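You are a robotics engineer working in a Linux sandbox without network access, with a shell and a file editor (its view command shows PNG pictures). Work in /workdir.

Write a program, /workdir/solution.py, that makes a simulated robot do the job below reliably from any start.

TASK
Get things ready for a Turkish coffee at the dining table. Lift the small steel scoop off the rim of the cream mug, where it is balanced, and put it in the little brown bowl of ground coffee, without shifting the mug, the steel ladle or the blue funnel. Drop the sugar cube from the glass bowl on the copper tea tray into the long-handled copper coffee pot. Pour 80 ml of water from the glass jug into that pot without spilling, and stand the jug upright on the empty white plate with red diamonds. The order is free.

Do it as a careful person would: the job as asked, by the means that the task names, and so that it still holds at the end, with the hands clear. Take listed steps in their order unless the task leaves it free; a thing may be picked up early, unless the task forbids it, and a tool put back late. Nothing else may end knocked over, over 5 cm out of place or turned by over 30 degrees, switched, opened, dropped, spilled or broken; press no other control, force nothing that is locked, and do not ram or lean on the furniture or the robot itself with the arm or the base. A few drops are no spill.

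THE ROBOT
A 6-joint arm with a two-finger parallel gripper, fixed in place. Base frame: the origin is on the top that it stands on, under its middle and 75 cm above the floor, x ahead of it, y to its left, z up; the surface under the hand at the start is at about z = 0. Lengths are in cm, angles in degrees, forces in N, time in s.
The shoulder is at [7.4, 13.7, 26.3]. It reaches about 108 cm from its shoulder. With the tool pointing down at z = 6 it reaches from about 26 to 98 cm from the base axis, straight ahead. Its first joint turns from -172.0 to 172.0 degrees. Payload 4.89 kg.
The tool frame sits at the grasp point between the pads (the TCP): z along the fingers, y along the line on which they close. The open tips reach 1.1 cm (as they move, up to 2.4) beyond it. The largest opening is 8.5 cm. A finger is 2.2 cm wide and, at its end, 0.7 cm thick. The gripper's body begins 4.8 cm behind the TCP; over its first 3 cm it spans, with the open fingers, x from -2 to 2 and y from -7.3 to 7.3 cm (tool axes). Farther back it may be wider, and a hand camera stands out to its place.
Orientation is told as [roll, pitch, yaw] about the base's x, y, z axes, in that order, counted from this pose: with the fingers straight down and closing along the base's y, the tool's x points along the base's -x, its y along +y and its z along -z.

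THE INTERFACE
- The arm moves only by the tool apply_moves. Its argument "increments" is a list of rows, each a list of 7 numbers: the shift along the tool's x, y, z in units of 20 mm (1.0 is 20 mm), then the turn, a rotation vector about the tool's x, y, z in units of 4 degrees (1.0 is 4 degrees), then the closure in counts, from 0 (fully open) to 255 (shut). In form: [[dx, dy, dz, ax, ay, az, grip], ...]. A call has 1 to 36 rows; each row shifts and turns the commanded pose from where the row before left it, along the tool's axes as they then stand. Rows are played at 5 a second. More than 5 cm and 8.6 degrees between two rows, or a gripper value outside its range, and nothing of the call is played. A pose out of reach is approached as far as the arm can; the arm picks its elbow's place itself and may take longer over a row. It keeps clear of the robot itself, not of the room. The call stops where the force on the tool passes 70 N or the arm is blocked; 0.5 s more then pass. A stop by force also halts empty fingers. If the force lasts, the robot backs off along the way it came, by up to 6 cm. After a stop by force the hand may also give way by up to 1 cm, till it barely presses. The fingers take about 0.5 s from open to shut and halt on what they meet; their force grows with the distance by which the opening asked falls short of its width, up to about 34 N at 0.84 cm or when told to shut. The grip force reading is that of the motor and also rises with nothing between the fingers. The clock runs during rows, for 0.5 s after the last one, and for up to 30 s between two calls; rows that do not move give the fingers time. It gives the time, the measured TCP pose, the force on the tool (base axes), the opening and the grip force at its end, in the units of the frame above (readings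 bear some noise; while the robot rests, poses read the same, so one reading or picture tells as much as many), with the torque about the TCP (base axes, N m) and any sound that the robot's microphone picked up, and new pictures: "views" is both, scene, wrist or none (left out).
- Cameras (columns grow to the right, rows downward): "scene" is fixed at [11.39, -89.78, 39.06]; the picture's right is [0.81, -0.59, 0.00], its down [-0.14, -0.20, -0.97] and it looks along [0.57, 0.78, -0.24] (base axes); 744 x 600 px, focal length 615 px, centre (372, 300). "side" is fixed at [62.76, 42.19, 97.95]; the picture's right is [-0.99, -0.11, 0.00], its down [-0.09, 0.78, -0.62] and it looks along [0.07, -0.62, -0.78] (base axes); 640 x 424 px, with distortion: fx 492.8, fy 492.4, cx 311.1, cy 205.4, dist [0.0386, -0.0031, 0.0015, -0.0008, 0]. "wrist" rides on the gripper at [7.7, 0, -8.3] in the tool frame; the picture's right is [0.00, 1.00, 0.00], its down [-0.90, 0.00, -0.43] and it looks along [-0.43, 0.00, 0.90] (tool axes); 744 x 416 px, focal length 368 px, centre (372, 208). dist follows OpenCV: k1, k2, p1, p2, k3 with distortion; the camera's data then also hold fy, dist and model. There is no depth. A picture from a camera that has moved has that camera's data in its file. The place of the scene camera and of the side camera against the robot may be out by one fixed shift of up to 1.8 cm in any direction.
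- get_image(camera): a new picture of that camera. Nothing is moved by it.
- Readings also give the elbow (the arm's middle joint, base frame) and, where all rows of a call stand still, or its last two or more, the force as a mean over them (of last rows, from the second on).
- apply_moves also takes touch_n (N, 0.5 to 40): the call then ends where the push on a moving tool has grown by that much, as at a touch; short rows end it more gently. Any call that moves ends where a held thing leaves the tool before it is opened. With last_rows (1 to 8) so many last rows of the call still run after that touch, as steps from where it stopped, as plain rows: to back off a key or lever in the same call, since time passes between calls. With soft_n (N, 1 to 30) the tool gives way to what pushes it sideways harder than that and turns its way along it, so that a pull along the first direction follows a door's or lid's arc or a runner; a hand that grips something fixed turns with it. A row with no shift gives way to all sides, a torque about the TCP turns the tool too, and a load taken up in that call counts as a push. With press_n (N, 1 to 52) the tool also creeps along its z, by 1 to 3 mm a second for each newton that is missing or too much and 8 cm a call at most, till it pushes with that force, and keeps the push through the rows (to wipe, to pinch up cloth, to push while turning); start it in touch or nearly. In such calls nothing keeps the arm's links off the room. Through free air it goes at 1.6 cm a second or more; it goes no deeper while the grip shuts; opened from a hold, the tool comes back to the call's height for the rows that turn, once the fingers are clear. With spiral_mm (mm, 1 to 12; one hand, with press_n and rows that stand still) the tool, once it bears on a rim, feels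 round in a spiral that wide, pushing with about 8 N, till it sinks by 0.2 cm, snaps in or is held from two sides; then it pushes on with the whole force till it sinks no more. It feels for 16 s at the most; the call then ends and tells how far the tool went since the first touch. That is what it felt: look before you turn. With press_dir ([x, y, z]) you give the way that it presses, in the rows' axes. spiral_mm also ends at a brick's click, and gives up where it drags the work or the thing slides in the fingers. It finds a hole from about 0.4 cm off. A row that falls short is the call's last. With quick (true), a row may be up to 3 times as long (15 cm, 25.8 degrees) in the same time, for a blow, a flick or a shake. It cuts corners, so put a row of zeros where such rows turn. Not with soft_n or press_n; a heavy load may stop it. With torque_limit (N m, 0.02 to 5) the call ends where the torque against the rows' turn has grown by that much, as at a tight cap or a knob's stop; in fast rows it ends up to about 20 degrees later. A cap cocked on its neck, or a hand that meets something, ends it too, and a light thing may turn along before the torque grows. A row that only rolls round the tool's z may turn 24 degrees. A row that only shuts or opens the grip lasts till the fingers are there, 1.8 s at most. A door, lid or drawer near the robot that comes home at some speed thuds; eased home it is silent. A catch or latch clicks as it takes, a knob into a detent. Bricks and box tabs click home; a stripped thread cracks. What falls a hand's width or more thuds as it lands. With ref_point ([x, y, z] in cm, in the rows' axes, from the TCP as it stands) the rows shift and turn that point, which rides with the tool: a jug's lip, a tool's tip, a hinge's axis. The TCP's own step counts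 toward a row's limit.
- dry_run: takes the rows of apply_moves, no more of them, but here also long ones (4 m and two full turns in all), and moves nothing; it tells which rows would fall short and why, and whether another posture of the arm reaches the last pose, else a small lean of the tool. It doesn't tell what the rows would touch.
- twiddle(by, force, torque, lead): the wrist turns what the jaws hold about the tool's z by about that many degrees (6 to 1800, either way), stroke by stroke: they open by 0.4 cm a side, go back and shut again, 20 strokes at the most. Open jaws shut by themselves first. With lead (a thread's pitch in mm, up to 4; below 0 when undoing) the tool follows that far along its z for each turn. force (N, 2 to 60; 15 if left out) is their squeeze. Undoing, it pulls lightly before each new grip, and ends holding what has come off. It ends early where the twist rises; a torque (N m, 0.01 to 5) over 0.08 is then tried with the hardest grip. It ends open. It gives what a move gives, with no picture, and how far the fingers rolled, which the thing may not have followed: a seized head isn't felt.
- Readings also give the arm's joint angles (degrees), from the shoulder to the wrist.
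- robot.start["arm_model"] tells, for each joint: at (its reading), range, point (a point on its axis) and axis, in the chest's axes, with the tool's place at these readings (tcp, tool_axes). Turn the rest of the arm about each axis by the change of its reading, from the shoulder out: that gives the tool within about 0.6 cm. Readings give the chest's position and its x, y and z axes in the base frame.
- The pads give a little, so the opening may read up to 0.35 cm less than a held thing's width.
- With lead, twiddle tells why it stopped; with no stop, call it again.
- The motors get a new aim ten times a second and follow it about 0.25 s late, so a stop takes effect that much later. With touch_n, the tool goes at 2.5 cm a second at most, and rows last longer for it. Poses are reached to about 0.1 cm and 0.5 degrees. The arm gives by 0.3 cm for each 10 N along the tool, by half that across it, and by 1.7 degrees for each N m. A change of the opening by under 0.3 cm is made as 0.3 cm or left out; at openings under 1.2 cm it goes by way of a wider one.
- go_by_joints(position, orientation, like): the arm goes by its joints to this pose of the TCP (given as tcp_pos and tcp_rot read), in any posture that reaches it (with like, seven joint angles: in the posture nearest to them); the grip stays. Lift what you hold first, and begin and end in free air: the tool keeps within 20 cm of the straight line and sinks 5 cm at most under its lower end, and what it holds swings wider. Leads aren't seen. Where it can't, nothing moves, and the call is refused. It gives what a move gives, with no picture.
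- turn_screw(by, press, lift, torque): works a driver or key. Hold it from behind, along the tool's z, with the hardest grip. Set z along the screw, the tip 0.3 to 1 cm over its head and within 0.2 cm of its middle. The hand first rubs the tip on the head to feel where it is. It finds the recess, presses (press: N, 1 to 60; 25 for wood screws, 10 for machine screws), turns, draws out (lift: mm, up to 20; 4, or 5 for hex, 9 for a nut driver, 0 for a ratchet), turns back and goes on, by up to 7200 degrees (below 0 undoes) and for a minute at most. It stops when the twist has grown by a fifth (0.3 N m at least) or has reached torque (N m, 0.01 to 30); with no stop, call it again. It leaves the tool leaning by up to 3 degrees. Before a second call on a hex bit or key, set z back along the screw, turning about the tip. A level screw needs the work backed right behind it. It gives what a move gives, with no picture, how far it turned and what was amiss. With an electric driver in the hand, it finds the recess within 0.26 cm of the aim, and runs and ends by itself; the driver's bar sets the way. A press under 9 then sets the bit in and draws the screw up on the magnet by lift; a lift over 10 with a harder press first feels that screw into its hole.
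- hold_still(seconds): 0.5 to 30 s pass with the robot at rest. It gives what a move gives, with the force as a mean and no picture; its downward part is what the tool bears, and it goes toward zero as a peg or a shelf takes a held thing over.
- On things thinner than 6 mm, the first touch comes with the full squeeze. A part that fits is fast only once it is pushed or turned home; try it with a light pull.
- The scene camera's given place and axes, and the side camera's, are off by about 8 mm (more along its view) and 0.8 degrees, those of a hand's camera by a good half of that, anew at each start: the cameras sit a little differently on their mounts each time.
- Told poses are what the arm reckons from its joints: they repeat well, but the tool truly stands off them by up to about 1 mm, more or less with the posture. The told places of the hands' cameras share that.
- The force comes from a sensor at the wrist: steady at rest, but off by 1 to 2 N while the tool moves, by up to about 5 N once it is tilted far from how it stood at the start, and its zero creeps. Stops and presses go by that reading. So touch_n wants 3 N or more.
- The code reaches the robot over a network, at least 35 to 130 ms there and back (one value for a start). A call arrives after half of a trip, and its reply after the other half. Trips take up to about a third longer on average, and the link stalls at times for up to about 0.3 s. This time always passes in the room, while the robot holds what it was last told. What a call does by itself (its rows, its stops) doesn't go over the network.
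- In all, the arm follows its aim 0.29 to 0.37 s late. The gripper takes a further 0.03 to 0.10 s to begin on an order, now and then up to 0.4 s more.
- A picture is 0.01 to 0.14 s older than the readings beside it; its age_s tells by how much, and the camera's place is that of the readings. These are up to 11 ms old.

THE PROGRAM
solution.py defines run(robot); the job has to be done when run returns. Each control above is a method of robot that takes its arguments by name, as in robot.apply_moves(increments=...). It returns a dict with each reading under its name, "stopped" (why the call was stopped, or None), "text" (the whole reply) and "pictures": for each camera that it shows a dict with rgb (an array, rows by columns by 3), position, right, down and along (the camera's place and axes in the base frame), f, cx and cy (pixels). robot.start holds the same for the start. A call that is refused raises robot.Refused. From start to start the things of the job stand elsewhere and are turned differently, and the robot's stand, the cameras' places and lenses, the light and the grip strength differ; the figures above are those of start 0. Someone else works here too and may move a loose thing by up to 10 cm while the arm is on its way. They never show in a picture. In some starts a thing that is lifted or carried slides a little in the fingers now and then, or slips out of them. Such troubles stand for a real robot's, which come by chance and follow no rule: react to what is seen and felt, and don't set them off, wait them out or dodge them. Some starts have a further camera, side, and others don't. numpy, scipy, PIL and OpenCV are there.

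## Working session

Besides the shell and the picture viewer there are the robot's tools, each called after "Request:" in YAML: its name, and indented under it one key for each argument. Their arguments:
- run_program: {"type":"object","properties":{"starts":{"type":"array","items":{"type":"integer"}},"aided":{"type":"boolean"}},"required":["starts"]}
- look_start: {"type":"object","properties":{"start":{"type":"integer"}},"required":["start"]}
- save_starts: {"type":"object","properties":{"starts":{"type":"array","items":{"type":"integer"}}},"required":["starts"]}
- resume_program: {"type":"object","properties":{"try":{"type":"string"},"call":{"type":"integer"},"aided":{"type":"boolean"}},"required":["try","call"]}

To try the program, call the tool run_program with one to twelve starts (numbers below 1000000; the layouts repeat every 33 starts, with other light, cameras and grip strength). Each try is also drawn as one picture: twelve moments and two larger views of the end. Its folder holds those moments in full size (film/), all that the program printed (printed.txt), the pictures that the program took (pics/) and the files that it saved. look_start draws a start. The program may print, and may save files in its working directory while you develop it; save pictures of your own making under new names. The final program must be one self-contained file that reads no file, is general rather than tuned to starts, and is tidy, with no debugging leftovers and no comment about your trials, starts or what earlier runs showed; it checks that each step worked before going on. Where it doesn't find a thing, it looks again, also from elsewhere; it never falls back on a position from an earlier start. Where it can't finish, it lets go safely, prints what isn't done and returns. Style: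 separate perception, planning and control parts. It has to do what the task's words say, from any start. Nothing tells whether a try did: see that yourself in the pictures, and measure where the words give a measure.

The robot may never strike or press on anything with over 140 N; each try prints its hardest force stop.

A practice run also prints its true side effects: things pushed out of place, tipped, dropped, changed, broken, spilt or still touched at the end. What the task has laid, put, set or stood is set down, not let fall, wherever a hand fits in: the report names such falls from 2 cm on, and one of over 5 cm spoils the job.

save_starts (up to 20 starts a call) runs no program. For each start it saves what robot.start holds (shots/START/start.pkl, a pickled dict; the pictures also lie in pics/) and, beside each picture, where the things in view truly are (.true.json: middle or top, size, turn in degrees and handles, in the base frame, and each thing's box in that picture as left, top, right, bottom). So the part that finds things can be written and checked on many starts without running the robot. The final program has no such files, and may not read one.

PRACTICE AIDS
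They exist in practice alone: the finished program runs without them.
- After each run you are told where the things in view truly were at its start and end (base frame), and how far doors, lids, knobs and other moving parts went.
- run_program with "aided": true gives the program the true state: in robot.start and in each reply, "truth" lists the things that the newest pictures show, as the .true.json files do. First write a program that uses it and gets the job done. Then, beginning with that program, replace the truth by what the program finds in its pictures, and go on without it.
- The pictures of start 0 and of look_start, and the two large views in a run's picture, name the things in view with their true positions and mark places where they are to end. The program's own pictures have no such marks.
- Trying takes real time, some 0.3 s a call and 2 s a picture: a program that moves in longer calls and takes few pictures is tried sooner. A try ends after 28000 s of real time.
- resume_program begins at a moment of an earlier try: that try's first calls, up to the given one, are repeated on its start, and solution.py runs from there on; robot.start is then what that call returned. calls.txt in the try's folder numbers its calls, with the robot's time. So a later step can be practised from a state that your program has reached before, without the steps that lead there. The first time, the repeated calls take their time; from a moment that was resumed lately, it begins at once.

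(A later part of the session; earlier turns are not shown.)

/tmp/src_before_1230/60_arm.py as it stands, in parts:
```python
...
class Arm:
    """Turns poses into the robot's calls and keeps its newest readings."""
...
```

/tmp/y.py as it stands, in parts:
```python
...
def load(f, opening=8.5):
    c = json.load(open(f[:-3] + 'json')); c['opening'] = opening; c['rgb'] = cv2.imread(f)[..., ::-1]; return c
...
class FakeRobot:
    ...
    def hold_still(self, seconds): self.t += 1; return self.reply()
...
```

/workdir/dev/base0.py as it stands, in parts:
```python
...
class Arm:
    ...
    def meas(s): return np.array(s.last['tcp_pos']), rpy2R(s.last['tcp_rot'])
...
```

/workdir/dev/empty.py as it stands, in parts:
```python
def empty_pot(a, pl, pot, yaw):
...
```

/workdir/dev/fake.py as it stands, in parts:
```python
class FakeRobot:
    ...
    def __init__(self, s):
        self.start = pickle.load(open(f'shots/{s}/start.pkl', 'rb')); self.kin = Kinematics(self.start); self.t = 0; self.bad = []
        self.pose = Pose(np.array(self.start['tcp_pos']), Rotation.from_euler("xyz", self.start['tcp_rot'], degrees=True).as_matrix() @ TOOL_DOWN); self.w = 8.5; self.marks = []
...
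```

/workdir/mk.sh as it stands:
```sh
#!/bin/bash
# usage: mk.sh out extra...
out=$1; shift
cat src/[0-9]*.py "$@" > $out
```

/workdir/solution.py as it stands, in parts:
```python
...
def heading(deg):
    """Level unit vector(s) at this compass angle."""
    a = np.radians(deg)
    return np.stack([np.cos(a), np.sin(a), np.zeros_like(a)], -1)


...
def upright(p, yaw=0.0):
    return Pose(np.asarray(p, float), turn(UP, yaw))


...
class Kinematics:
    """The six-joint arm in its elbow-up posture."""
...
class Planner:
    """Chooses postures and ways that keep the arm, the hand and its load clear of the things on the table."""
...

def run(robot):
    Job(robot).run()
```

```bash
cd /workdir; cat src/40_kin.py | head -50; cat dev/vol.py | head -40; for r in runs/025_*; do tail -1 $r/calls.txt; done; cat runs/025_start200/pics/165_wrist.json
```

```text
# ======================================================================================================================
# Planning
# ======================================================================================================================

CAMERA_IN_TOOL = Pose(np.array([7.7, 0.0, -8.3]),
                      np.column_stack([[0, 1, 0], unit([-0.902, 0, -0.431]), unit([-0.431, 0, 0.902])]))


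class Kinematics:
    """The six-joint arm in its elbow-up posture."""

    def __init__(self, start):
        model, chest = start["arm_model"], np.array(start["chest position"])
        point, axis = np.array(model["point"]) + chest, np.array(model["axis"])
        self.base = point[0]
        self.offset = (point[5] - point[0]) @ axis[1]
        self.upper = np.linalg.norm(np.cross(point[3] - point[1], axis[1]))
        self.fore = np.linalg.norm(np.cross(point[4] - point[3], axis[1]))
        self.wrist = (point[5] - point[6]) @ axis[5]
        self.hand = (model["tcp"] + chest - point[5]) @ axis[6]
        self.limits = np.array(model["range"])[[0, 1, 3, 4, 5, 6]] + [4.0, -4.0]
        self.limits[2, 0] = 12.0                      # short of the stretched elbow
        self.limits[4] = 15.0, 165.0                  # short of the wrist's singular postures

    def joints(self, pose, strict=True):
        """Joint angles for a tool pose, or None if it is out of reach."""
        x, z = pose.R[:, 0], pose.R[:, 2]
        centre = pose.p - self.hand * z - self.base
        span = np.hypot(centre[0], centre[1])
        if span < self.offset + 5:
            return None
        q1 = np.arctan2(centre[1], centre[0]) - np.arcsin(self.offset / span)
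        out, side = np.array([np.cos(q1), np.sin(q1), 0]), np.array([-np.sin(q1), np.cos(q1), 0])
        link = unit(np.cross(side, z))
        far, high = (centre + self.wrist * link) @ out, centre[2] + self.wrist * link[2]
        bend = (far ** 2 + high ** 2 - self.upper ** 2 - self.fore ** 2) / (2 * self.upper * self.fore)
        if strict and abs(bend) > 1:
            return None
        q3 = np.arccos(np.clip(bend, -1, 1))
        q2 = np.arctan2(far, high) - np.arctan2(self.fore * np.sin(q3), self.upper + self.fore * np.cos(q3))
        q4 = q2 + q3 - np.arctan2(link[2], -link @ out)
        q = np.degrees([q1, q2, q3, q4, np.arccos(side @ z), np.arctan2(np.cross(link, x) @ z, link @ x)])
        q[3] = wrap(q[3] - 100) + 100
        if strict and (np.any(q < self.limits[:, 0]) or np.any(q > self.limits[:, 1])):
            return None
        return q

    def chain(self, q):
import numpy as np
prof=np.array([(4.5,0.6),(4.9,2.5),(5.05,5),(4.9,8),(4.5,11),(4.05,14.5),(4.55,17.1)])
z=np.arange(0.6,17.1,0.02); r=np.interp(z,prof[:,1],prof[:,0])
def V(th,head=0):
    t=np.radians(th); x=((z-17.1)*np.cos(t)-head)/np.sin(t)+4.55   # water where x' > x
    c=np.clip(x/r,-1,1); return np.sum(r*r*(np.arccos(c)-c*np.sqrt(1-c*c)))*0.02
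if __name__=='__main__':
    for th in range(52,88,3): print(th,round(V(th)),round(V(th-.5)-V(th+.5),1),round((V(th,.1)-V(th))*10))
136 292.3 s get_image
216 452.8 s get_image
187 393.3 s get_image
133 285.9 s get_image
139 286.6 s get_image
133 284.8 s get_image
133 286.8 s get_image
136 284.8 s get_image
132 282.5 s get_image
131 264.5 s get_image
132 264.9 s get_image
173 396.3 s get_image
{"position": [82.17, -28.51, 28.0], "right": [-0.8682, -0.4961, -0.0001], "down": [-0.4939, 0.8645, 0.0935], "along": [-0.0464, 0.0812, -0.9956], "f": 368.2, "cx": 372.0, "cy": 208.0, "age_s": 0.046}
```

```bash
cd /workdir; python3 - <<'EOF'
import pickle, json, glob, numpy as np
T={200:((71.5,-43.1),180,(39.9,-1.1),-54,(101,-27.8),-90),201:((71.5,-43),180,(42.3,-6),-90,(101,-27.8),-90),202:((71.5,-43),180,(45.9,-5.2),-54,(101,-27.8),-90),
203:((71.5,-43),180,(60,.7),-54,(99.9,-25.2),86),204:((71.5,-43),180,(58.3,-3),-54,(101,-27.8),-90),205:((71.5,-43.1),180,(41.9,-6.1),-54,(101,-27.8),-90),
206:((71.5,-43.1),180,(51.1,-5.5),-54,(101,-27.8),-90),207:((71.5,-43),180,(66.2,3.3),-54,(101,-27.8),-90),208:((71.5,-43),180,(50.1,-7),-80,(101,-27.8),-90),
221:((39.3,8.2),45,(93.2,-3.4),-14,(33,-24.2),131),225:((39.3,8.2),45,(96.7,-1.3),-126,(29.1,-23.5),135),227:((46.3,15.2),45,(99.9,13),-175,(35.2,-15),-48)}
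rows=[]
for s,t in T.items():
    st=pickle.load(open(f'shots/{s}/start.pkl','rb'))
    cam=json.load(open(sorted(glob.glob(f'runs/025_start{s}/pics/*_wrist.json'))[-1]))['position']
    rows.append((s,cam,json.loads(json.dumps(dict(arm_model=st['arm_model'],**{'chest position':st['chest position']}),default=lambda a:np.asarray(a).tolist())),t))
open('/tmp/meas.py','w').write('\nTABLE = '+repr(rows)+'''
def run(robot):
    r = robot.hold_still(seconds=0.5)
    cam = np.array(robot.get_image(camera='wrist')['pictures']['wrist']['position'])
    s, c, st, (pot, py, jug, jy, mug, my) = min(TABLE, key=lambda e: np.linalg.norm(cam - e[1]))
    kin = Kinematics(st); a = Arm(robot, kin); a.reading = r
    f = lambda m, y, o: upright(np.array([*m, 0.0]) - o * heading(y), y)
    places = dict(pot=f(pot, py, 5.55), jug=f(jug, jy, 2.58), mug=f(mug, my, 1.9))
    print('MEASURING ONLY, start', s)
    empty_pot(a, Planner(kin, places), places['pot'].p, py)
''')
EOF
sed -n '1,/^def AFTER/p' dev/empty.py | head -n -1 > /tmp/emp.py; ./mk.sh solution.py /tmp/emp.py /tmp/meas.py; python3 -c "import solution"; grep -n "def picture" -A4 src/60_arm.py
```

```text
94:    def picture(self):
95-        return dict(self.robot.get_image(camera="wrist")["pictures"]["wrist"], opening=self.width)
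```

Request:
resume_program:
  try: "025_start200"
  call: 135

```text
start 200: the program ran to its end; ended at 346 s after 12 calls; force stops 0; side effects: cezve tipped; sugar cube on the floor; spilled 85 ml or g; cezve was pushed out of place; cezve is still touched; something was spilt; picture: runs/027_start200/film.png
truly, at the start (base frame, cm): ladle middle [111.0, -27.0, 4.8], turned 90.0 degrees; funnel middle [122.0, -26.0, 6.7], turned 90.0 degrees; mug middle [101.0, -27.8, 5.2], turned -90.0 degrees; coffee scoop middle [101.0, -24.3, 9.9], turned 90.0 degrees; ground coffee bowl middle [82.5, -28.3, 1.5], turned -56.0 degrees; copper coffee pot middle [71.5, -43.0, 5.3], turned 180.0 degrees; glass jug middle [81.8, -6.3, 8.5], turned 70.0 degrees; meze plate middle [38.5, 1.4, 1.3], turned 128.0 degrees
truly, at the end (base frame, cm): ladle middle [111.0, -27.0, 4.8], turned 90.0 degrees; funnel middle [122.0, -26.0, 6.7], turned 90.0 degrees; mug middle [101.0, -27.8, 5.2], turned -90.0 degrees; coffee scoop middle [80.3, -25.5, 2.5], turned 118.0 degrees; ground coffee bowl middle [82.5, -28.3, 1.5], turned -56.0 degrees; copper coffee pot middle [40.9, 38.1, 44.1], turned -110.0 degrees; glass jug middle [39.9, -1.1, 9.5], turned -54.0 degrees; meze plate middle [38.5, 1.4, 1.3], turned 128.0 degrees
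truly, parts that move: coffee mill crank turns from 0 (shut) to 360 (open) degrees: -0 at the start, -0 to -0 on the way, -0 at the end
MEASURING ONLY, start 200
emptied 0.0 [45. 40. 42.] 1.04
```

```bash
cd /workdir; cat dev/log.py; grep -n "class Spout" -A48 src/50_plan.py; ./mk.sh solution.py dev/truth.py dev/log.py dev/empty.py; python3 -c "import solution"
```

```text
import pickle, sys, time, traceback
LOG = []; NOTES = open('notes.txt', 'w')
CLOCK = [0.0]; LAST = {}; JOB = []
def note(*a):
    print(f'{CLOCK[0]:.0f}', *a, file=NOTES, flush=True)
def callers(): return '/'.join(f.name for f in traceback.extract_stack() if f.name not in ('run', 'attempt', 'view', 'callers', 'picture', '<listcomp>', '<module>', '_picture'))[-70:]
def watch(things, t):
    for x in things or []:
        if 'centre' not in x or 'size' not in x or x['name'] in ('walnut', 'tea glass', 'tea saucer', 'tea spoon', 'meze plate'): continue
        key = x['name']; old = LAST.get(key); held = JOB[0].hold.name if JOB[0].hold else '-'
        if old and apart(old[0], x['centre']) > 0.8 and not (held in key and key != 'ground coffee bowl'): note('MOVED', key, old, '->', x['centre'], 'tcp', JOB[0].arm.reading['tcp_pos'])
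        LAST[key] = (x['centre'], t)
def _picture(self):
    r = self.robot.get_image(camera='wrist'); pic = dict(r['pictures']['wrist'], opening=self.width); CLOCK[0] = r.get('t', self.reading['t']); job = JOB[0]
    watch(r.get('truth'), CLOCK[0])
    LOG.append(dict(tag=callers(), opening=self.width, truth=r.get('truth'), reading={k: v for k, v in self.reading.items() if k not in ('pictures', 'truth', 'text')},
                    mount=(job.scout.mount.p, job.scout.mount.R), places={k: (v.p, v.R) for k, v in job.places.items()},
                    hold=job.hold and (job.hold.name, job.hold.pinch.p, job.hold.pinch.R, job.hold.handle)))
    note('pic', len(LOG), LOG[-1]['tag'].split('Job')[-1][-50:], self.width)
    if job.hold and r.get('truth'):
        t = [x for x in r['truth'] if x['name'] in ('glass jug', 'coffee scoop', 'sugar cube') and job.hold.name in x['name']]
        if t: note('   true in tool', self.pose.local(t[0]['centre']).round(2), 'tilt', t[0]['tilt'], 'F', self.reading['contact_force'])
    pickle.dump(LOG, open('log.pkl', 'wb'))
    return pic
Arm.picture = _picture
def spy(name, text):
    f = globals()[name]
    def g(*a, **k):
        r = f(*a, **k); t = text(r, *a)
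        if t: note(t)
        return r
    globals()[name] = g
FIT = [0]
spy('fit_outline', lambda r, *a: FIT.__setitem__(0, round(r[0], 2)))
spy('confirm', lambda r, name, v, p: f'confirm {name} {FIT[0]} {r and p.local(r.p).round(2)}')
spy('jug_slide', lambda r, *a: f'slide {r and np.round(r, 2)}')
spy('water_line', lambda r, *a: f'line {np.round(r, 3)}')
spy('cube_in_pot', lambda r, *a: f'cube in pot {r}')
spy('scoop_in_bowl', lambda r, *a: f'scoop in bowl {r} {FIT[0]}')
_find = Scout.find
def find(self, name):
    p = _find(self, name); T = true_places(LOG[-1]['truth'] or [])
    note('found', name, p.p.round(2), round(p.yaw), *(['err', (p.p - T[name].p).round(2), round(wrap(p.yaw - T[name].yaw, 90))] if name in T else []))
    return p
Scout.find = find
_spout = Spout.__init__
def spout(self, level): _spout(self, level); note('level', round(level, 3), 'onset', round(self.onset, 2))
Spout.__init__ = spout
_let_go = Job.let_go
def let_go(self):
    note('TROUBLE', repr(sys.exc_info()[1]), self.arm.reading['tcp_pos'], self.arm.width, self.arm.reading['contact_force'])
    if not isinstance(sys.exc_info()[1], Trouble): note(traceback.format_exc())
    self.arm.robot.get_image(camera='scene'); self.arm.picture(); _let_go(self)
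Job.let_go = let_go
_play = Arm.play
def play(arm, poses, **k):
    try: return _play(arm, poses, **k)
    finally:
        if arm.reading['t'] > 900: raise Late
        if JOB[0].hold and abs(arm.width - LAST.get('w', 0)) > 0.03: note('width', arm.width, arm.reading['tcp_pos'], arm.reading['t'])
        LAST['w'] = arm.width
        CLOCK[0] = arm.reading['t']; d = np.linalg.norm(arm.pose.p - poses[-1].p); a = np.linalg.norm(turn_between(arm.pose.R, poses[-1].R))
        if arm.reading['stopped'] and 'changed by as much' not in str(arm.reading['stopped']) or (not arm.reading['stopped'] and (d > 0.5 or a > 2)): note('miss', round(d, 2), round(a, 1), arm.reading['stopped'], arm.reading['tcp_pos'], callers()[-40:])
        if 'heard' in arm.reading['text'] or 'sound' in arm.reading['text']: note('SOUND', [l for l in arm.reading['text'].splitlines() if 'heard' in l or 'sound' in l])
Arm.play = play
_learn = Spout.learn
def learn(self, tilts, poured):
    o = self.onset; _learn(self, tilts, poured); note('POURED', round(poured, 1), 'total gauge', round(JOB[0].water + poured, 1), 'expected', round(self.outflow(tilts, o), 1), 'onset', round(o, 2), '-> was', round(self.onset - poured / self.ML_PER_DEGREE, 2), 'tilts', tilts.round(2).tolist())
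Spout.learn = learn
def run(robot):
    JOB.append(Job(robot)); watch(robot.start.get('truth'), 0); t0 = time.process_time()
    try: JOB[0].run(); note('cpu', round(time.process_time() - t0)); AFTER(JOB[0])
    except Late: print('dev: too late')
class Late(BaseException): pass
def AFTER(job): pass
291:class Spout:
292-    """Tells how much a brisk tilt of the jug pours, and learns from what it did pour.
293-
294-    Water runs over the lip as over a weir, once the tilt passes an onset that rises as the jug empties. Slow water
295-    clings to the wall and spills, so the jug is tipped quickly, held briefly and tipped back.
296-    """
297-    ML_PER_DEGREE, FLOW = 26.5, 0.045
298-
299-    def __init__(self, level):
300-        self.onset = 65.06 - 3.68 * (level - 7.3)
301-
302-    def outflow(self, tilts, onset):
303-        """What a sequence of tilts, one a row, pours."""
304-        poured, tick = 0.0, 0.02
305-        for tilt in np.interp(np.arange(0, len(tilts), tick * ROWS_A_SECOND), np.arange(len(tilts)), tilts):
306-            poured += tick * self.FLOW * max(0.0, self.ML_PER_DEGREE * (tilt - onset) - poured) ** 1.5
307-        return poured
308-
309-    def pulse(self, amount):
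310-        """The tilts, one a row, that pour this amount."""
311-        held = int(np.clip(amount / 8, 1, 7))
312-
313-        def tilts(peak):
314-            return peak - np.array([11, 9.5, 6, 2] + [0] * held + [2.5, 7, 11.5, 14])
315-
316-        peak = brentq(lambda peak: self.outflow(tilts(peak), self.onset) - amount, self.onset, self.onset + 10)
317-        return tilts(peak)
318-
319-    def learn(self, tilts, poured):
320-        """Takes note of what a pulse has poured."""
321-        poured = np.clip(poured, 0.5, 200)
322-        onset = brentq(lambda onset: self.outflow(tilts, onset) - poured, tilts.max() - 25, tilts.max())
323-        self.onset = onset + poured / self.ML_PER_DEGREE
```

Request:
run_program:
  starts: [200,201,202,203,204,205,206,207,208,221,225,227]
  aided: true

```text
start 200: the program ran to its end; ended at 364 s after 143 calls; force stops 0; side effects: cezve tipped; sugar cube on the floor; spilled 84 ml or g; cezve was pushed out of place; cezve is still touched; something was spilt; picture: runs/028_start200/film.png
truly, at the start (base frame, cm): ladle middle [111.0, -27.0, 4.8], turned 90.0 degrees; funnel middle [122.0, -26.0, 6.7], turned 90.0 degrees; mug middle [101.0, -27.8, 5.2], turned -90.0 degrees; coffee scoop middle [101.0, -24.3, 9.9], turned 90.0 degrees; ground coffee bowl middle [82.5, -28.3, 1.5], turned -56.0 degrees; copper coffee pot middle [71.5, -43.0, 5.3], turned 180.0 degrees; glass jug middle [81.8, -6.3, 8.5], turned 70.0 degrees; meze plate middle [38.5, 1.4, 1.3], turned 128.0 degrees
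truly, at the end (base frame, cm): ladle middle [111.0, -27.0, 4.8], turned 90.0 degrees; funnel middle [122.0, -26.0, 6.7], turned 90.0 degrees; mug middle [101.0, -27.8, 5.2], turned -90.0 degrees; coffee scoop middle [80.4, -25.6, 2.5], turned 116.0 degrees; ground coffee bowl middle [82.5, -28.3, 1.5], turned -56.0 degrees; copper coffee pot middle [41.1, 38.2, 44.2], turned -108.0 degrees; glass jug middle [39.9, -1.2, 9.5], turned -54.0 degrees; meze plate middle [38.5, 1.4, 1.3], turned 128.0 degrees
truly, parts that move: coffee mill crank turns from 0 (shut) to 360 (open) degrees: -0 at the start, -0 to -0 on the way, -0 at the end
All done, with 84 ml in the pot.
emptied 0.0 [45. 40. 42.] 1.09

start 201: the program ran to its end; ended at 372 s after 145 calls; force stops 0; side effects: cezve tipped; sugar cube on the floor; spilled 81 ml or g; cezve was pushed out of place; cezve is still touched; something was spilt; picture: runs/028_start201/film.png
truly, at the start (base frame, cm): ladle middle [111.0, -27.0, 4.8], turned 90.0 degrees; funnel middle [122.0, -26.0, 6.7], turned 90.0 degrees; mug middle [101.0, -27.8, 5.2], turned -90.0 degrees; coffee scoop middle [101.0, -24.3, 9.9], turned 90.0 degrees; ground coffee bowl middle [70.2, -29.4, 1.5], turned 57.0 degrees; sugar cube middle [46.1, -39.4, 1.5], turned 4.0 degrees; copper coffee pot middle [71.5, -43.0, 5.3], turned 180.0 degrees; glass jug middle [67.4, 6.9, 8.5], turned -151.0 degrees; meze plate middle [42.5, -3.3, 1.3], turned -62.0 degrees; coffee mill crank middle [23.5, -31.0, 19.3], turned to -0.0 degrees (shut 0.0, open 360.0); tea glass middle [41.0, -26.0, 5.6], turned 0.0 degrees; hand coffee mill middle [23.5, -25.0, 8.5], turned 180.0 degrees; coffee cup middle [23.5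, -23.5, 3.8], turned 90.0 degrees; tea spoon middle [38.5, -36.1, 0.6], turned 90.0 degrees; nutcracker lever middle [20.1, -65.0, 16.9], turned to -0.0 degrees (shut 0.0, open 60.0); tea saucer middle [41.0, -26.0, 1.5], turned 0.0 degrees
truly, at the end (base frame, cm): ladle middle [111.0, -27.0, 4.8], turned 90.0 degrees; funnel middle [122.0, -26.0, 6.7], turned 90.0 degrees; mug middle [101.0, -27.8, 5.2], turned -90.0 degrees; coffee scoop middle [70.4, -32.9, 2.5], turned -94.0 degrees; ground coffee bowl middle [70.2, -29.4, 1.5], turned 57.0 degrees; sugar cube middle [37.2, 50.0, -74.4], turned -54.0 degrees; copper coffee pot middle [41.0, 38.2, 44.1], turned -109.0 degrees; glass jug middle [42.4, -6.0, 9.5], turned -91.0 degrees; meze plate middle [42.5, -3.3, 1.3], turned -62.0 degrees
truly, parts that move: coffee mill crank turns from 0 (shut) to 360 (open) degrees: -0 at the start, -0 to -0 on the way, -0 at the end; nutcracker lever turns from 0 (shut) to 60 (open) degrees: -0 at the start, -0 to -0 on the way, -0 at the end
All done, with 84 ml in the pot.
emptied 0.0 [45. 40. 42.] 1.09

start 202: the program ran to its end; ended at 367 s after 143 calls; force stops 0; side effects: cezve tipped; sugar cube on the floor; spilled 78 ml or g; cezve was pushed out of place; cezve is still touched; something was spilt; picture: runs/028_start202/film.png
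truly, at the start (base frame, cm): ladle middle [111.0, -27.0, 4.8], turned 90.0 degrees; funnel middle [122.0, -26.0, 6.7], turned 90.0 degrees; mug middle [101.0, -27.8, 5.2], turned -90.0 degrees; coffee scoop middle [101.0, -24.3, 9.9], turned 90.0 degrees; ground coffee bowl middle [75.5, -19.4, 1.5], turned 155.0 degrees; sugar cube middle [46.1, -39.4, 1.5], turned 4.0 degrees; copper coffee pot middle [71.5, -43.0, 5.3], turned 180.0 degrees; glass jug middle [78.2, 3.8, 8.5], turned -172.0 degrees; meze plate middle [44.4, -3.6, 1.3], turned 160.0 degrees
truly, at the end (base frame, cm): ladle middle [111.0, -27.0, 4.8], turned 90.0 degrees; funnel middle [122.0, -26.0, 6.7], turned 90.0 degrees; mug middle [101.0, -27.8, 5.2], turned -90.0 degrees; coffee scoop middle [73.6, -16.4, 2.5], turned 119.0 degrees; ground coffee bowl middle [75.5, -19.4, 1.5], turned 155.0 degrees; sugar cube middle [48.5, 30.8, -74.2], turned 167.0 degrees; copper coffee pot middle [40.0, 38.5, 44.0], turned -117.0 degrees; glass jug middle [45.7, -5.6, 9.5], turned -55.0 degrees; meze plate middle [44.4, -3.6, 1.3], turned 160.0 degrees
truly, parts that move: coffee mill crank turns from 0 (shut) to 360 (open) degrees: -0 at the start, -0 to -0 on the way, -0 at the end
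All done, with 79 ml in the pot.
emptied 0.0 [45. 40. 42.] 0.71

start 203: the program ran to its end; ended at 369 s after 145 calls; force stops 0; side effects: cezve tipped; sugar cube on the floor; spilled 77 ml or g; cezve was pushed out of place; cezve is still touched; something was spilt; picture: runs/028_start203/film.png
truly, at the start (base frame, cm): ladle middle [111.0, -27.0, 4.8], turned 90.0 degrees; funnel middle [122.0, -26.0, 6.7], turned 90.0 degrees; mug middle [99.9, -25.2, 5.2], turned 86.0 degrees; coffee scoop middle [99.7, -28.7, 9.9], turned -94.0 degrees; ground coffee bowl middle [80.7, -16.4, 1.5], turned 24.0 degrees; sugar cube middle [46.1, -39.4, 1.5], turned 4.0 degrees; copper coffee pot middle [71.5, -43.0, 5.3], turned 180.0 degrees; glass jug middle [86.1, 8.5, 8.5], turned 4.0 degrees; meze plate middle [58.6, 2.8, 1.3], turned -161.0 degrees; nutcracker lever middle [20.1, -65.0, 16.9], turned to -0.0 degrees (shut 0.0, open 60.0); coffee mill crank middle [23.5, -31.0, 19.3], turned to -0.0 degrees (shut 0.0, open 360.0); walnut middle [47.2, -63.0, 2.6], turned -90.0 degrees; lever nutcracker middle [25.7, -65.0, 3.6], turned 0.0 degrees; walnut middle [50.0, -60.2, 2.6], turned -180.0 degrees; walnut middle [50.0, -65.8, 2.6], turned 0.0 degrees; walnut middle [52.8, -63.0, 2.6], turned 90.0 degrees
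truly, at the end (base frame, cm): ladle middle [111.0, -27.0, 4.8], turned 90.0 degrees; funnel middle [122.0, -26.0, 6.7], turned 90.0 degrees; mug middle [99.9, -25.2, 5.2], turned 86.0 degrees; coffee scoop middle [77.5, -17.9, 2.5], turned -146.0 degrees; ground coffee bowl middle [80.7, -16.4, 1.5], turned 24.0 degrees; sugar cube middle [59.4, 25.4, -74.2], turned 150.0 degrees; copper coffee pot middle [40.7, 38.3, 44.0], turned -112.0 degrees; glass jug middle [60.1, 0.8, 9.5], turned -54.0 degrees; meze plate middle [58.6, 2.8, 1.3], turned -161.0 degrees
truly, parts that move: nutcracker lever turns from 0 (shut) to 60 (open) degrees: -0 at the start, -0 to -0 on the way, -0 at the end; coffee mill crank turns from 0 (shut) to 360 (open) degrees: -0 at the start, -0 to -0 on the way, -0 at the end
All done, with 77 ml in the pot.
emptied 0.0 [45. 40. 42.] 1.05

start 204: the program ran to its end; ended at 341 s after 142 calls; force stops 0; side effects: cezve tipped; sugar cube on the floor; spilled 82 ml or g; cezve was pushed out of place; cezve is still touched; something was spilt; picture: runs/028_start204/film.png
truly, at the start (base frame, cm): ladle middle [111.0, -27.0, 4.8], turned 90.0 degrees; funnel middle [122.0, -26.0, 6.7], turned 90.0 degrees; mug middle [101.0, -27.8, 5.2], turned -90.0 degrees; coffee scoop middle [101.0, -24.3, 9.9], turned 90.0 degrees; ground coffee bowl middle [79.6, -28.8, 1.5], turned -98.0 degrees; sugar cube middle [46.1, -39.4, 1.5], turned 4.0 degrees; copper coffee pot middle [71.5, -43.0, 5.3], turned 180.0 degrees; glass jug middle [78.5, 0.0, 8.5], turned -54.0 degrees; meze plate middle [57.0, -0.9, 1.3], turned -72.0 degrees
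truly, at the end (base frame, cm): ladle middle [111.0, -27.0, 4.8], turned 90.0 degrees; funnel middle [122.0, -26.0, 6.7], turned 90.0 degrees; mug middle [101.0, -27.8, 5.2], turned -90.0 degrees; coffee scoop middle [77.7, -25.9, 2.5], turned 117.0 degrees; ground coffee bowl middle [79.6, -28.8, 1.5], turned -98.0 degrees; sugar cube middle [74.8, 47.0, -74.4], turned 34.0 degrees; copper coffee pot middle [40.9, 38.1, 44.1], turned -109.0 degrees; glass jug middle [58.3, -3.0, 9.5], turned -55.0 degrees; meze plate middle [57.0, -0.9, 1.3], turned -72.0 degrees
truly, parts that move: coffee mill crank turns from 0 (shut) to 360 (open) degrees: -0 at the start, -0 to -0 on the way, -0 at the end
All done, with 78 ml in the pot.
emptied 0.0 [45. 40. 42.] 1.07

start 205: the program ran to its end; ended at 378 s after 151 calls; force stops 0; side effects: cezve tipped; sugar cube on the floor; spilled 85 ml or g; cezve was pushed out of place; cezve is still touched; something was spilt; picture: runs/028_start205/film.png
truly, at the start (base frame, cm): ladle middle [111.0, -27.0, 4.8], turned 90.0 degrees; funnel middle [122.0, -26.0, 6.7], turned 90.0 degrees; mug middle [101.0, -27.8, 5.2], turned -90.0 degrees; coffee scoop middle [101.0, -24.3, 9.9], turned 90.0 degrees; ground coffee bowl middle [64.1, -10.7, 1.5], turned 11.0 degrees; sugar cube middle [46.1, -39.4, 1.5], turned 4.0 degrees; copper coffee pot middle [71.5, -43.0, 5.3], turned 180.0 degrees; glass jug middle [85.8, 2.6, 8.5], turned -86.0 degrees; meze plate middle [40.5, -3.9, 1.3], turned 148.0 degrees; coffee mill crank middle [23.5, -31.0, 19.3], turned to -0.0 degrees (shut 0.0, open 360.0); tea glass middle [41.0, -26.0, 5.6], turned 0.0 degrees; hand coffee mill middle [23.5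, -25.0, 8.5], turned 180.0 degrees; tea glass middle [53.0, -26.0, 5.6], turned 0.0 degrees; tea saucer middle [41.0, -26.0, 1.5], turned 0.0 degrees; coffee cup middle [23.5, -23.5, 3.8], turned 90.0 degrees; tea spoon middle [38.5, -36.1, 0.6], turned 90.0 degrees
truly, at the end (base frame, cm): ladle middle [111.0, -27.0, 4.8], turned 90.0 degrees; funnel middle [122.0, -26.0, 6.7], turned 90.0 degrees; mug middle [101.0, -27.8, 5.2], turned -90.0 degrees; coffee scoop middle [62.1, -7.9, 2.5], turned 117.0 degrees; ground coffee bowl middle [64.1, -10.7, 1.5], turned 11.0 degrees; sugar cube middle [46.6, 13.2, -74.4], turned 100.0 degrees; copper coffee pot middle [40.9, 38.1, 44.1], turned -110.0 degrees; glass jug middle [41.9, -6.1, 9.5], turned -54.0 degrees; meze plate middle [40.5, -3.9, 1.3], turned 148.0 degrees
truly, parts that move: coffee mill crank turns from 0 (shut) to 360 (open) degrees: -0 at the start, -0 to -0 on the way, -0 at the end
All done, with 83 ml in the pot.
emptied 0.0 [45. 40. 42.] 1.08

start 206: the program ran to its end; ended at 433 s after 181 calls; force stops 0; side effects: cezve tipped; sugar cube on the floor; spilled 78 ml or g; cezve was pushed out of place; cezve is still touched; something was spilt; picture: runs/028_start206/film.png
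truly, at the start (base frame, cm): ladle middle [111.0, -27.0, 4.8], turned 90.0 degrees; funnel middle [122.0, -26.0, 6.7], turned 90.0 degrees; mug middle [101.0, -27.8, 5.2], turned -90.0 degrees; coffee scoop middle [101.0, -24.3, 9.9], turned 90.0 degrees; ground coffee bowl middle [78.0, -28.5, 1.5], turned -8.0 degrees; sugar cube middle [46.1, -39.4, 1.5], turned 4.0 degrees; copper coffee pot middle [71.5, -43.0, 5.3], turned 180.0 degrees; glass jug middle [76.2, -6.7, 8.5], turned -10.0 degrees; meze plate middle [49.7, -3.2, 1.3], turned -50.0 degrees; coffee mill crank middle [23.5, -31.0, 19.3], turned to -0.0 degrees (shut 0.0, open 360.0); nutcracker lever middle [20.1, -65.0, 16.9], turned to -0.0 degrees (shut 0.0, open 60.0); hand coffee mill middle [23.5, -25.0, 8.5], turned 180.0 degrees; tea glass middle [41.0, -26.0, 5.6], turned 0.0 degrees; tea spoon middle [38.5, -36.1, 0.6], turned 90.0 degrees; coffee cup middle [23.5, -23.5, 3.8], turned 90.0 degrees; sugar bowl middle [47.0, -38.5, 2.0], turned 0.0 degrees
truly, at the end (base frame, cm): ladle middle [111.0, -27.0, 4.8], turned 90.0 degrees; funnel middle [122.0, -26.0, 6.7], turned 90.0 degrees; mug middle [101.0, -27.8, 5.2], turned -90.0 degrees; coffee scoop middle [75.9, -25.8, 2.5], turned 117.0 degrees; ground coffee bowl middle [78.0, -28.5, 1.5], turned -8.0 degrees; sugar cube middle [34.7, 33.0, -74.4], turned -135.0 degrees; copper coffee pot middle [40.5, 38.3, 43.8], turned -114.0 degrees; glass jug middle [51.0, -5.4, 9.5], turned -55.0 degrees; meze plate middle [49.7, -3.2, 1.3], turned -50.0 degrees
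truly, parts that move: coffee mill crank turns from 0 (shut) to 360 (open) degrees: -0 at the start, -0 to -0 on the way, -0 at the end; nutcracker lever turns from 0 (shut) to 60 (open) degrees: -0 at the start, -0 to -0 on the way, -0 at the end
Trouble: the jug has slid too far in the fingers to pour from it
All done, with 78 ml in the pot.
emptied 0.0 [45. 40. 42.] 0.92

start 207: the program ran to its end; ended at 363 s after 146 calls; force stops 0; side effects: cezve tipped; sugar cube on the floor; spilled 81 ml or g; cezve was pushed out of place; cezve is still touched; something was spilt; picture: runs/028_start207/film.png
truly, at the start (base frame, cm): ladle middle [111.0, -27.0, 4.8], turned 90.0 degrees; funnel middle [122.0, -26.0, 6.7], turned 90.0 degrees; mug middle [101.0, -27.8, 5.2], turned -90.0 degrees; coffee scoop middle [101.0, -24.3, 9.9], turned 90.0 degrees; ground coffee bowl middle [85.8, -15.5, 1.5], turned 25.0 degrees; sugar cube middle [46.1, -39.4, 1.5], turned 4.0 degrees; copper coffee pot middle [71.5, -43.0, 5.3], turned 180.0 degrees; glass jug middle [69.8, -23.0, 8.5], turned -79.0 degrees; meze plate middle [64.7, 5.6, 1.3], turned 176.0 degrees; coffee mill crank middle [23.5, -31.0, 19.3], turned to -0.0 degrees (shut 0.0, open 360.0); nutcracker lever middle [20.1, -65.0, 16.9], turned to -0.0 degrees (shut 0.0, open 60.0); hand coffee mill middle [23.5, -25.0, 8.5], turned 180.0 degrees; tea spoon middle [38.5, -36.1, 0.6], turned 90.0 degrees; tea glass middle [41.0, -26.0, 5.6], turned 0.0 degrees; lever nutcracker middle [25.7, -65.0, 3.6], turned 0.0 degrees; sugar bowl middle [47.0, -38.5, 2.0], turned 0.0 degrees
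truly, at the end (base frame, cm): ladle middle [111.0, -27.0, 4.8], turned 90.0 degrees; funnel middle [122.0, -26.0, 6.7], turned 90.0 degrees; mug middle [101.0, -27.8, 5.2], turned -90.0 degrees; coffee scoop middle [83.8, -12.7, 2.5], turned 117.0 degrees; ground coffee bowl middle [85.8, -15.5, 1.5], turned 25.0 degrees; sugar cube middle [57.9, 31.9, -74.2], turned -150.0 degrees; copper coffee pot middle [41.0, 38.1, 44.1], turned -109.0 degrees; glass jug middle [66.2, 3.3, 9.5], turned -54.0 degrees; meze plate middle [64.7, 5.6, 1.3], turned 176.0 degrees
truly, parts that move: coffee mill crank turns from 0 (shut) to 360 (open) degrees: -0 at the start, -0 to -0 on the way, -0 at the end; nutcracker lever turns from 0 (shut) to 60 (open) degrees: -0 at the start, -0 to -0 on the way, -0 at the end
All done, with 78 ml in the pot.
emptied 0.0 [45. 40. 42.] 1.09

start 208: the program ran to its end; ended at 355 s after 143 calls; force stops 0; side effects: cezve tipped; sugar cube on the floor; spilled 79 ml or g; cezve was pushed out of place; cezve is still touched; something was spilt; picture: runs/028_start208/film.png
truly, at the start (base frame, cm): ladle middle [111.0, -27.0, 4.8], turned 90.0 degrees; funnel middle [122.0, -26.0, 6.7], turned 90.0 degrees; mug middle [101.0, -27.8, 5.2], turned -90.0 degrees; coffee scoop middle [101.0, -24.3, 9.9], turned 90.0 degrees; ground coffee bowl middle [76.1, -19.1, 1.5], turned -50.0 degrees; sugar cube middle [46.1, -39.4, 1.5], turned 4.0 degrees; copper coffee pot middle [71.5, -43.0, 5.3], turned 180.0 degrees; glass jug middle [75.2, 5.0, 8.5], turned -156.0 degrees; meze plate middle [49.5, -4.1, 1.3], turned -163.0 degrees; coffee mill crank middle [23.5, -31.0, 19.3], turned to -0.0 degrees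 (shut 0.0, open 360.0); nutcracker lever middle [20.1, -65.0, 16.9], turned to -0.0 degrees (shut 0.0, open 60.0); hand coffee mill middle [23.5, -25.0, 8.5], turned 180.0 degrees; tea glass middle [41.0, -26.0, 5.6], turned 0.0 degrees; tea spoon middle [38.5, -36.1, 0.6], turned 90.0 degrees; sugar bowl middle [47.0, -38.5, 2.0], turned 0.0 degrees; tea saucer middle [41.0, -26.0, 1.5], turned 0.0 degrees
truly, at the end (base frame, cm): ladle middle [111.0, -27.0, 4.8], turned 90.0 degrees; funnel middle [122.0, -26.0, 6.7], turned 90.0 degrees; mug middle [101.0, -27.8, 5.2], turned -90.0 degrees; coffee scoop middle [74.1, -16.3, 2.5], turned 115.0 degrees; ground coffee bowl middle [76.1, -19.1, 1.5], turned -50.0 degrees; sugar cube middle [63.7, 51.1, -74.2], turned -142.0 degrees; copper coffee pot middle [40.7, 38.2, 44.0], turned -113.0 degrees; glass jug middle [50.0, -6.9, 9.5], turned -82.0 degrees; meze plate middle [49.5, -4.1, 1.3], turned -162.0 degrees
truly, parts that move: coffee mill crank turns from 0 (shut) to 360 (open) degrees: -0 at the start, -0 to -0 on the way, -0 at the end; nutcracker lever turns from 0 (shut) to 60 (open) degrees: -0 at the start, -0 to -0 on the way, -0 at the end
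All done, with 80 ml in the pot.
emptied 0.0 [45. 40. 42.] 1.01

start 221: the program ran to its end; ended at 335 s after 140 calls; force stops 0; side effects: cezve tipped; spilled 76 ml or g; cezve was pushed out of place; cezve is still touched; something was spilt; picture: runs/028_start221/film.png
truly, at the start (base frame, cm): ladle middle [22.6, -31.1, 4.8], turned -45.0 degrees; funnel middle [15.6, -39.6, 6.7], turned -45.0 degrees; mug middle [33.0, -24.2, 5.2], turned 131.0 degrees; coffee scoop middle [35.3, -26.8, 9.9], turned -50.0 degrees; ground coffee bowl middle [60.0, -32.1, 1.5], turned 69.0 degrees; sugar cube middle [59.7, 23.6, 1.5], turned -131.0 degrees; copper coffee pot middle [39.3, 8.2, 5.3], turned 45.0 degrees; glass jug middle [67.6, -15.0, 8.5], turned 5.0 degrees; meze plate middle [90.5, -2.5, 1.3], turned 97.0 degrees; tea glass middle [64.3, 9.2, 5.6], turned -135.0 degrees; tea saucer middle [64.3, 9.2, 1.5], turned -135.0 degrees; tea spoon middle [55.4, 14.6, 0.6], turned -45.0 degrees
truly, at the end (base frame, cm): ladle middle [22.6, -31.1, 4.8], turned -45.0 degrees; funnel middle [15.6, -39.6, 6.7], turned -45.0 degrees; mug middle [33.0, -24.2, 5.2], turned 131.0 degrees; coffee scoop middle [63.2, -32.2, 2.5], turned 0.0 degrees; ground coffee bowl middle [60.0, -32.1, 1.5], turned 69.0 degrees; sugar cube middle [25.4, -56.0, 0.6], turned -48.0 degrees; copper coffee pot middle [33.3, -55.9, 44.0], turned 157.0 degrees; glass jug middle [93.0, -3.9, 9.5], turned -24.0 degrees; meze plate middle [90.5, -2.5, 1.3], turned 97.0 degrees
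truly, parts that move: coffee mill crank turns from 0 (shut) to 360 (open) degrees: -0 at the start, -0 to -0 on the way, -0 at the end
All done, with 79 ml in the pot.
emptied 2.4290973916012306 [ 35. -60.  42.] 1.09

start 225: the program ran to its end; ended at 339 s after 143 calls; force stops 0; side effects: cezve tipped; spilled 82 ml or g; cezve was pushed out of place; cezve is still touched; something was spilt; picture: runs/028_start225/film.png
truly, at the start (base frame, cm): ladle middle [22.6, -31.1, 4.8], turned -45.0 degrees; funnel middle [15.6, -39.6, 6.7], turned -45.0 degrees; mug middle [29.1, -23.5, 5.2], turned 135.0 degrees; coffee scoop middle [31.6, -25.9, 9.9], turned -45.0 degrees; ground coffee bowl middle [54.5, -18.4, 1.5], turned -69.0 degrees; sugar cube middle [59.7, 23.6, 1.5], turned -131.0 degrees; copper coffee pot middle [39.3, 8.2, 5.3], turned 45.0 degrees; glass jug middle [74.0, -30.0, 8.5], turned -130.0 degrees; meze plate middle [98.2, 0.8, 1.3], turned -10.0 degrees
truly, at the end (base frame, cm): ladle middle [22.6, -31.1, 4.8], turned -45.0 degrees; funnel middle [15.6, -39.6, 6.7], turned -45.0 degrees; mug middle [29.1, -23.5, 5.2], turned 135.0 degrees; coffee scoop middle [57.7, -17.3, 2.5], turned 15.0 degrees; ground coffee bowl middle [54.4, -18.4, 1.5], turned -69.0 degrees; sugar cube middle [36.9, -69.5, 0.6], turned -129.0 degrees; copper coffee pot middle [33.3, -56.2, 44.3], turned 160.0 degrees; glass jug middle [96.6, -1.4, 9.5], turned -126.0 degrees; meze plate middle [98.2, 0.8, 1.3], turned -10.0 degrees
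truly, parts that move: coffee mill crank turns from 0 (shut) to 360 (open) degrees: -0 at the start, -0 to -0 on the way, -0 at the end
All done, with 76 ml in the pot.
emptied 2.4311769873192333 [ 35. -60.  42.] 1.12

start 227: the program ran to its end; ended at 375 s after 145 calls; force stops 0; side effects: cezve tipped; spilled 85 ml or g; cezve was pushed out of place; cezve is still touched; something was spilt; picture: runs/028_start227/film.png
truly, at the start (base frame, cm): ladle middle [29.7, -24.0, 4.8], turned -45.0 degrees; funnel middle [22.6, -32.5, 6.7], turned -45.0 degrees; mug middle [35.2, -15.0, 5.2], turned -48.0 degrees; coffee scoop middle [32.9, -12.4, 9.9], turned 132.0 degrees; ground coffee bowl middle [45.8, -4.0, 1.5], turned 8.0 degrees; sugar cube middle [66.8, 30.6, 1.5], turned -131.0 degrees; copper coffee pot middle [46.3, 15.2, 5.3], turned 45.0 degrees; glass jug middle [63.2, -14.2, 8.5], turned -135.0 degrees; meze plate middle [102.3, 13.5, 1.3], turned 63.0 degrees; tea glass middle [71.4, 16.3, 5.6], turned -135.0 degrees; tea saucer middle [71.4, 16.3, 1.5], turned -135.0 degrees; tea spoon middle [62.5, 21.6, 0.6], turned -45.0 degrees
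truly, at the end (base frame, cm): ladle middle [29.7, -24.0, 4.8], turned -45.0 degrees; funnel middle [22.6, -32.5, 6.7], turned -45.0 degrees; mug middle [35.2, -15.0, 5.2], turned -48.0 degrees; coffee scoop middle [48.6, -5.8, 2.5], turned -31.0 degrees; ground coffee bowl middle [45.7, -4.0, 1.5], turned 8.0 degrees; sugar cube middle [32.3, -60.0, 0.8], turned -76.0 degrees; copper coffee pot middle [33.3, -55.9, 44.1], turned 158.0 degrees; glass jug middle [99.7, 13.0, 9.7], turned -174.0 degrees; meze plate middle [102.3, 13.5, 1.3], turned 63.0 degrees
truly, parts that move: coffee mill crank turns from 0 (shut) to 360 (open) degrees: -0 at the start, -0 to -0 on the way, -0 at the end
All done, with 86 ml in the pot.
emptied 1.1614143303578608 [ 35. -60.  42.] 1.08
```

```bash
cd /workdir; ./mk.sh solution.py; cmp solution.py dev/final_v1.py && echo clean; grep -H "MOVED\|SOUND\|miss\|TROUBLE" runs/028_*/notes.txt | cut -c1-220 | head -30; grep -H "cpu" runs/028_*/notes.txt | awk '{print $NF}' | tr '\n' ' '; python3 -c "print([ (s,s%33) for s in range(308,322)])"
```

```text
clean
runs/028_start200/notes.txt:351 SOUND ['heard: thud']
runs/028_start201/notes.txt:359 SOUND ['heard: thud']
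runs/028_start202/notes.txt:354 SOUND ['heard: thud']
runs/028_start203/notes.txt:196 miss 0.51 0.0 None [62.91, 2.78, 21.39] jug/release/straight/move/move_rows/play
runs/028_start203/notes.txt:356 SOUND ['heard: thud']
runs/028_start204/notes.txt:328 SOUND ['heard: thud']
runs/028_start205/notes.txt:208 miss 0.6 0.5 None [44.73, -4.04, 21.32] jug/release/straight/move/move_rows/play
runs/028_start205/notes.txt:365 SOUND ['heard: thud']
runs/028_start206/notes.txt:160 TROUBLE Trouble('the jug has slid too far in the fingers to pour from it') [82.65, -36.38, 27.15] 0.43 [-0.1, 0.1, -7.9]
runs/028_start206/notes.txt:420 SOUND ['heard: thud']
runs/028_start207/notes.txt:351 SOUND ['heard: thud']
runs/028_start208/notes.txt:316 miss 0.56 1.6 None [75.51, -40.89, 8.13] main/_run_code/AFTER/empty_pot/grip/play
runs/028_start208/notes.txt:342 SOUND ['heard: thud']
runs/028_start221/notes.txt:322 SOUND ['heard: thud']
runs/028_start225/notes.txt:326 SOUND ['heard: thud']
runs/028_start227/notes.txt:362 SOUND ['heard: thud']
68 63 65 66 63 66 73 68 63 66 65 66 [(308, 11), (309, 12), (310, 13), (311, 14), (312, 15), (313, 16), (314, 17), (315, 18), (316, 19), (317, 20), (318, 21), (319, 22), (320, 23), (321, 24)]
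```

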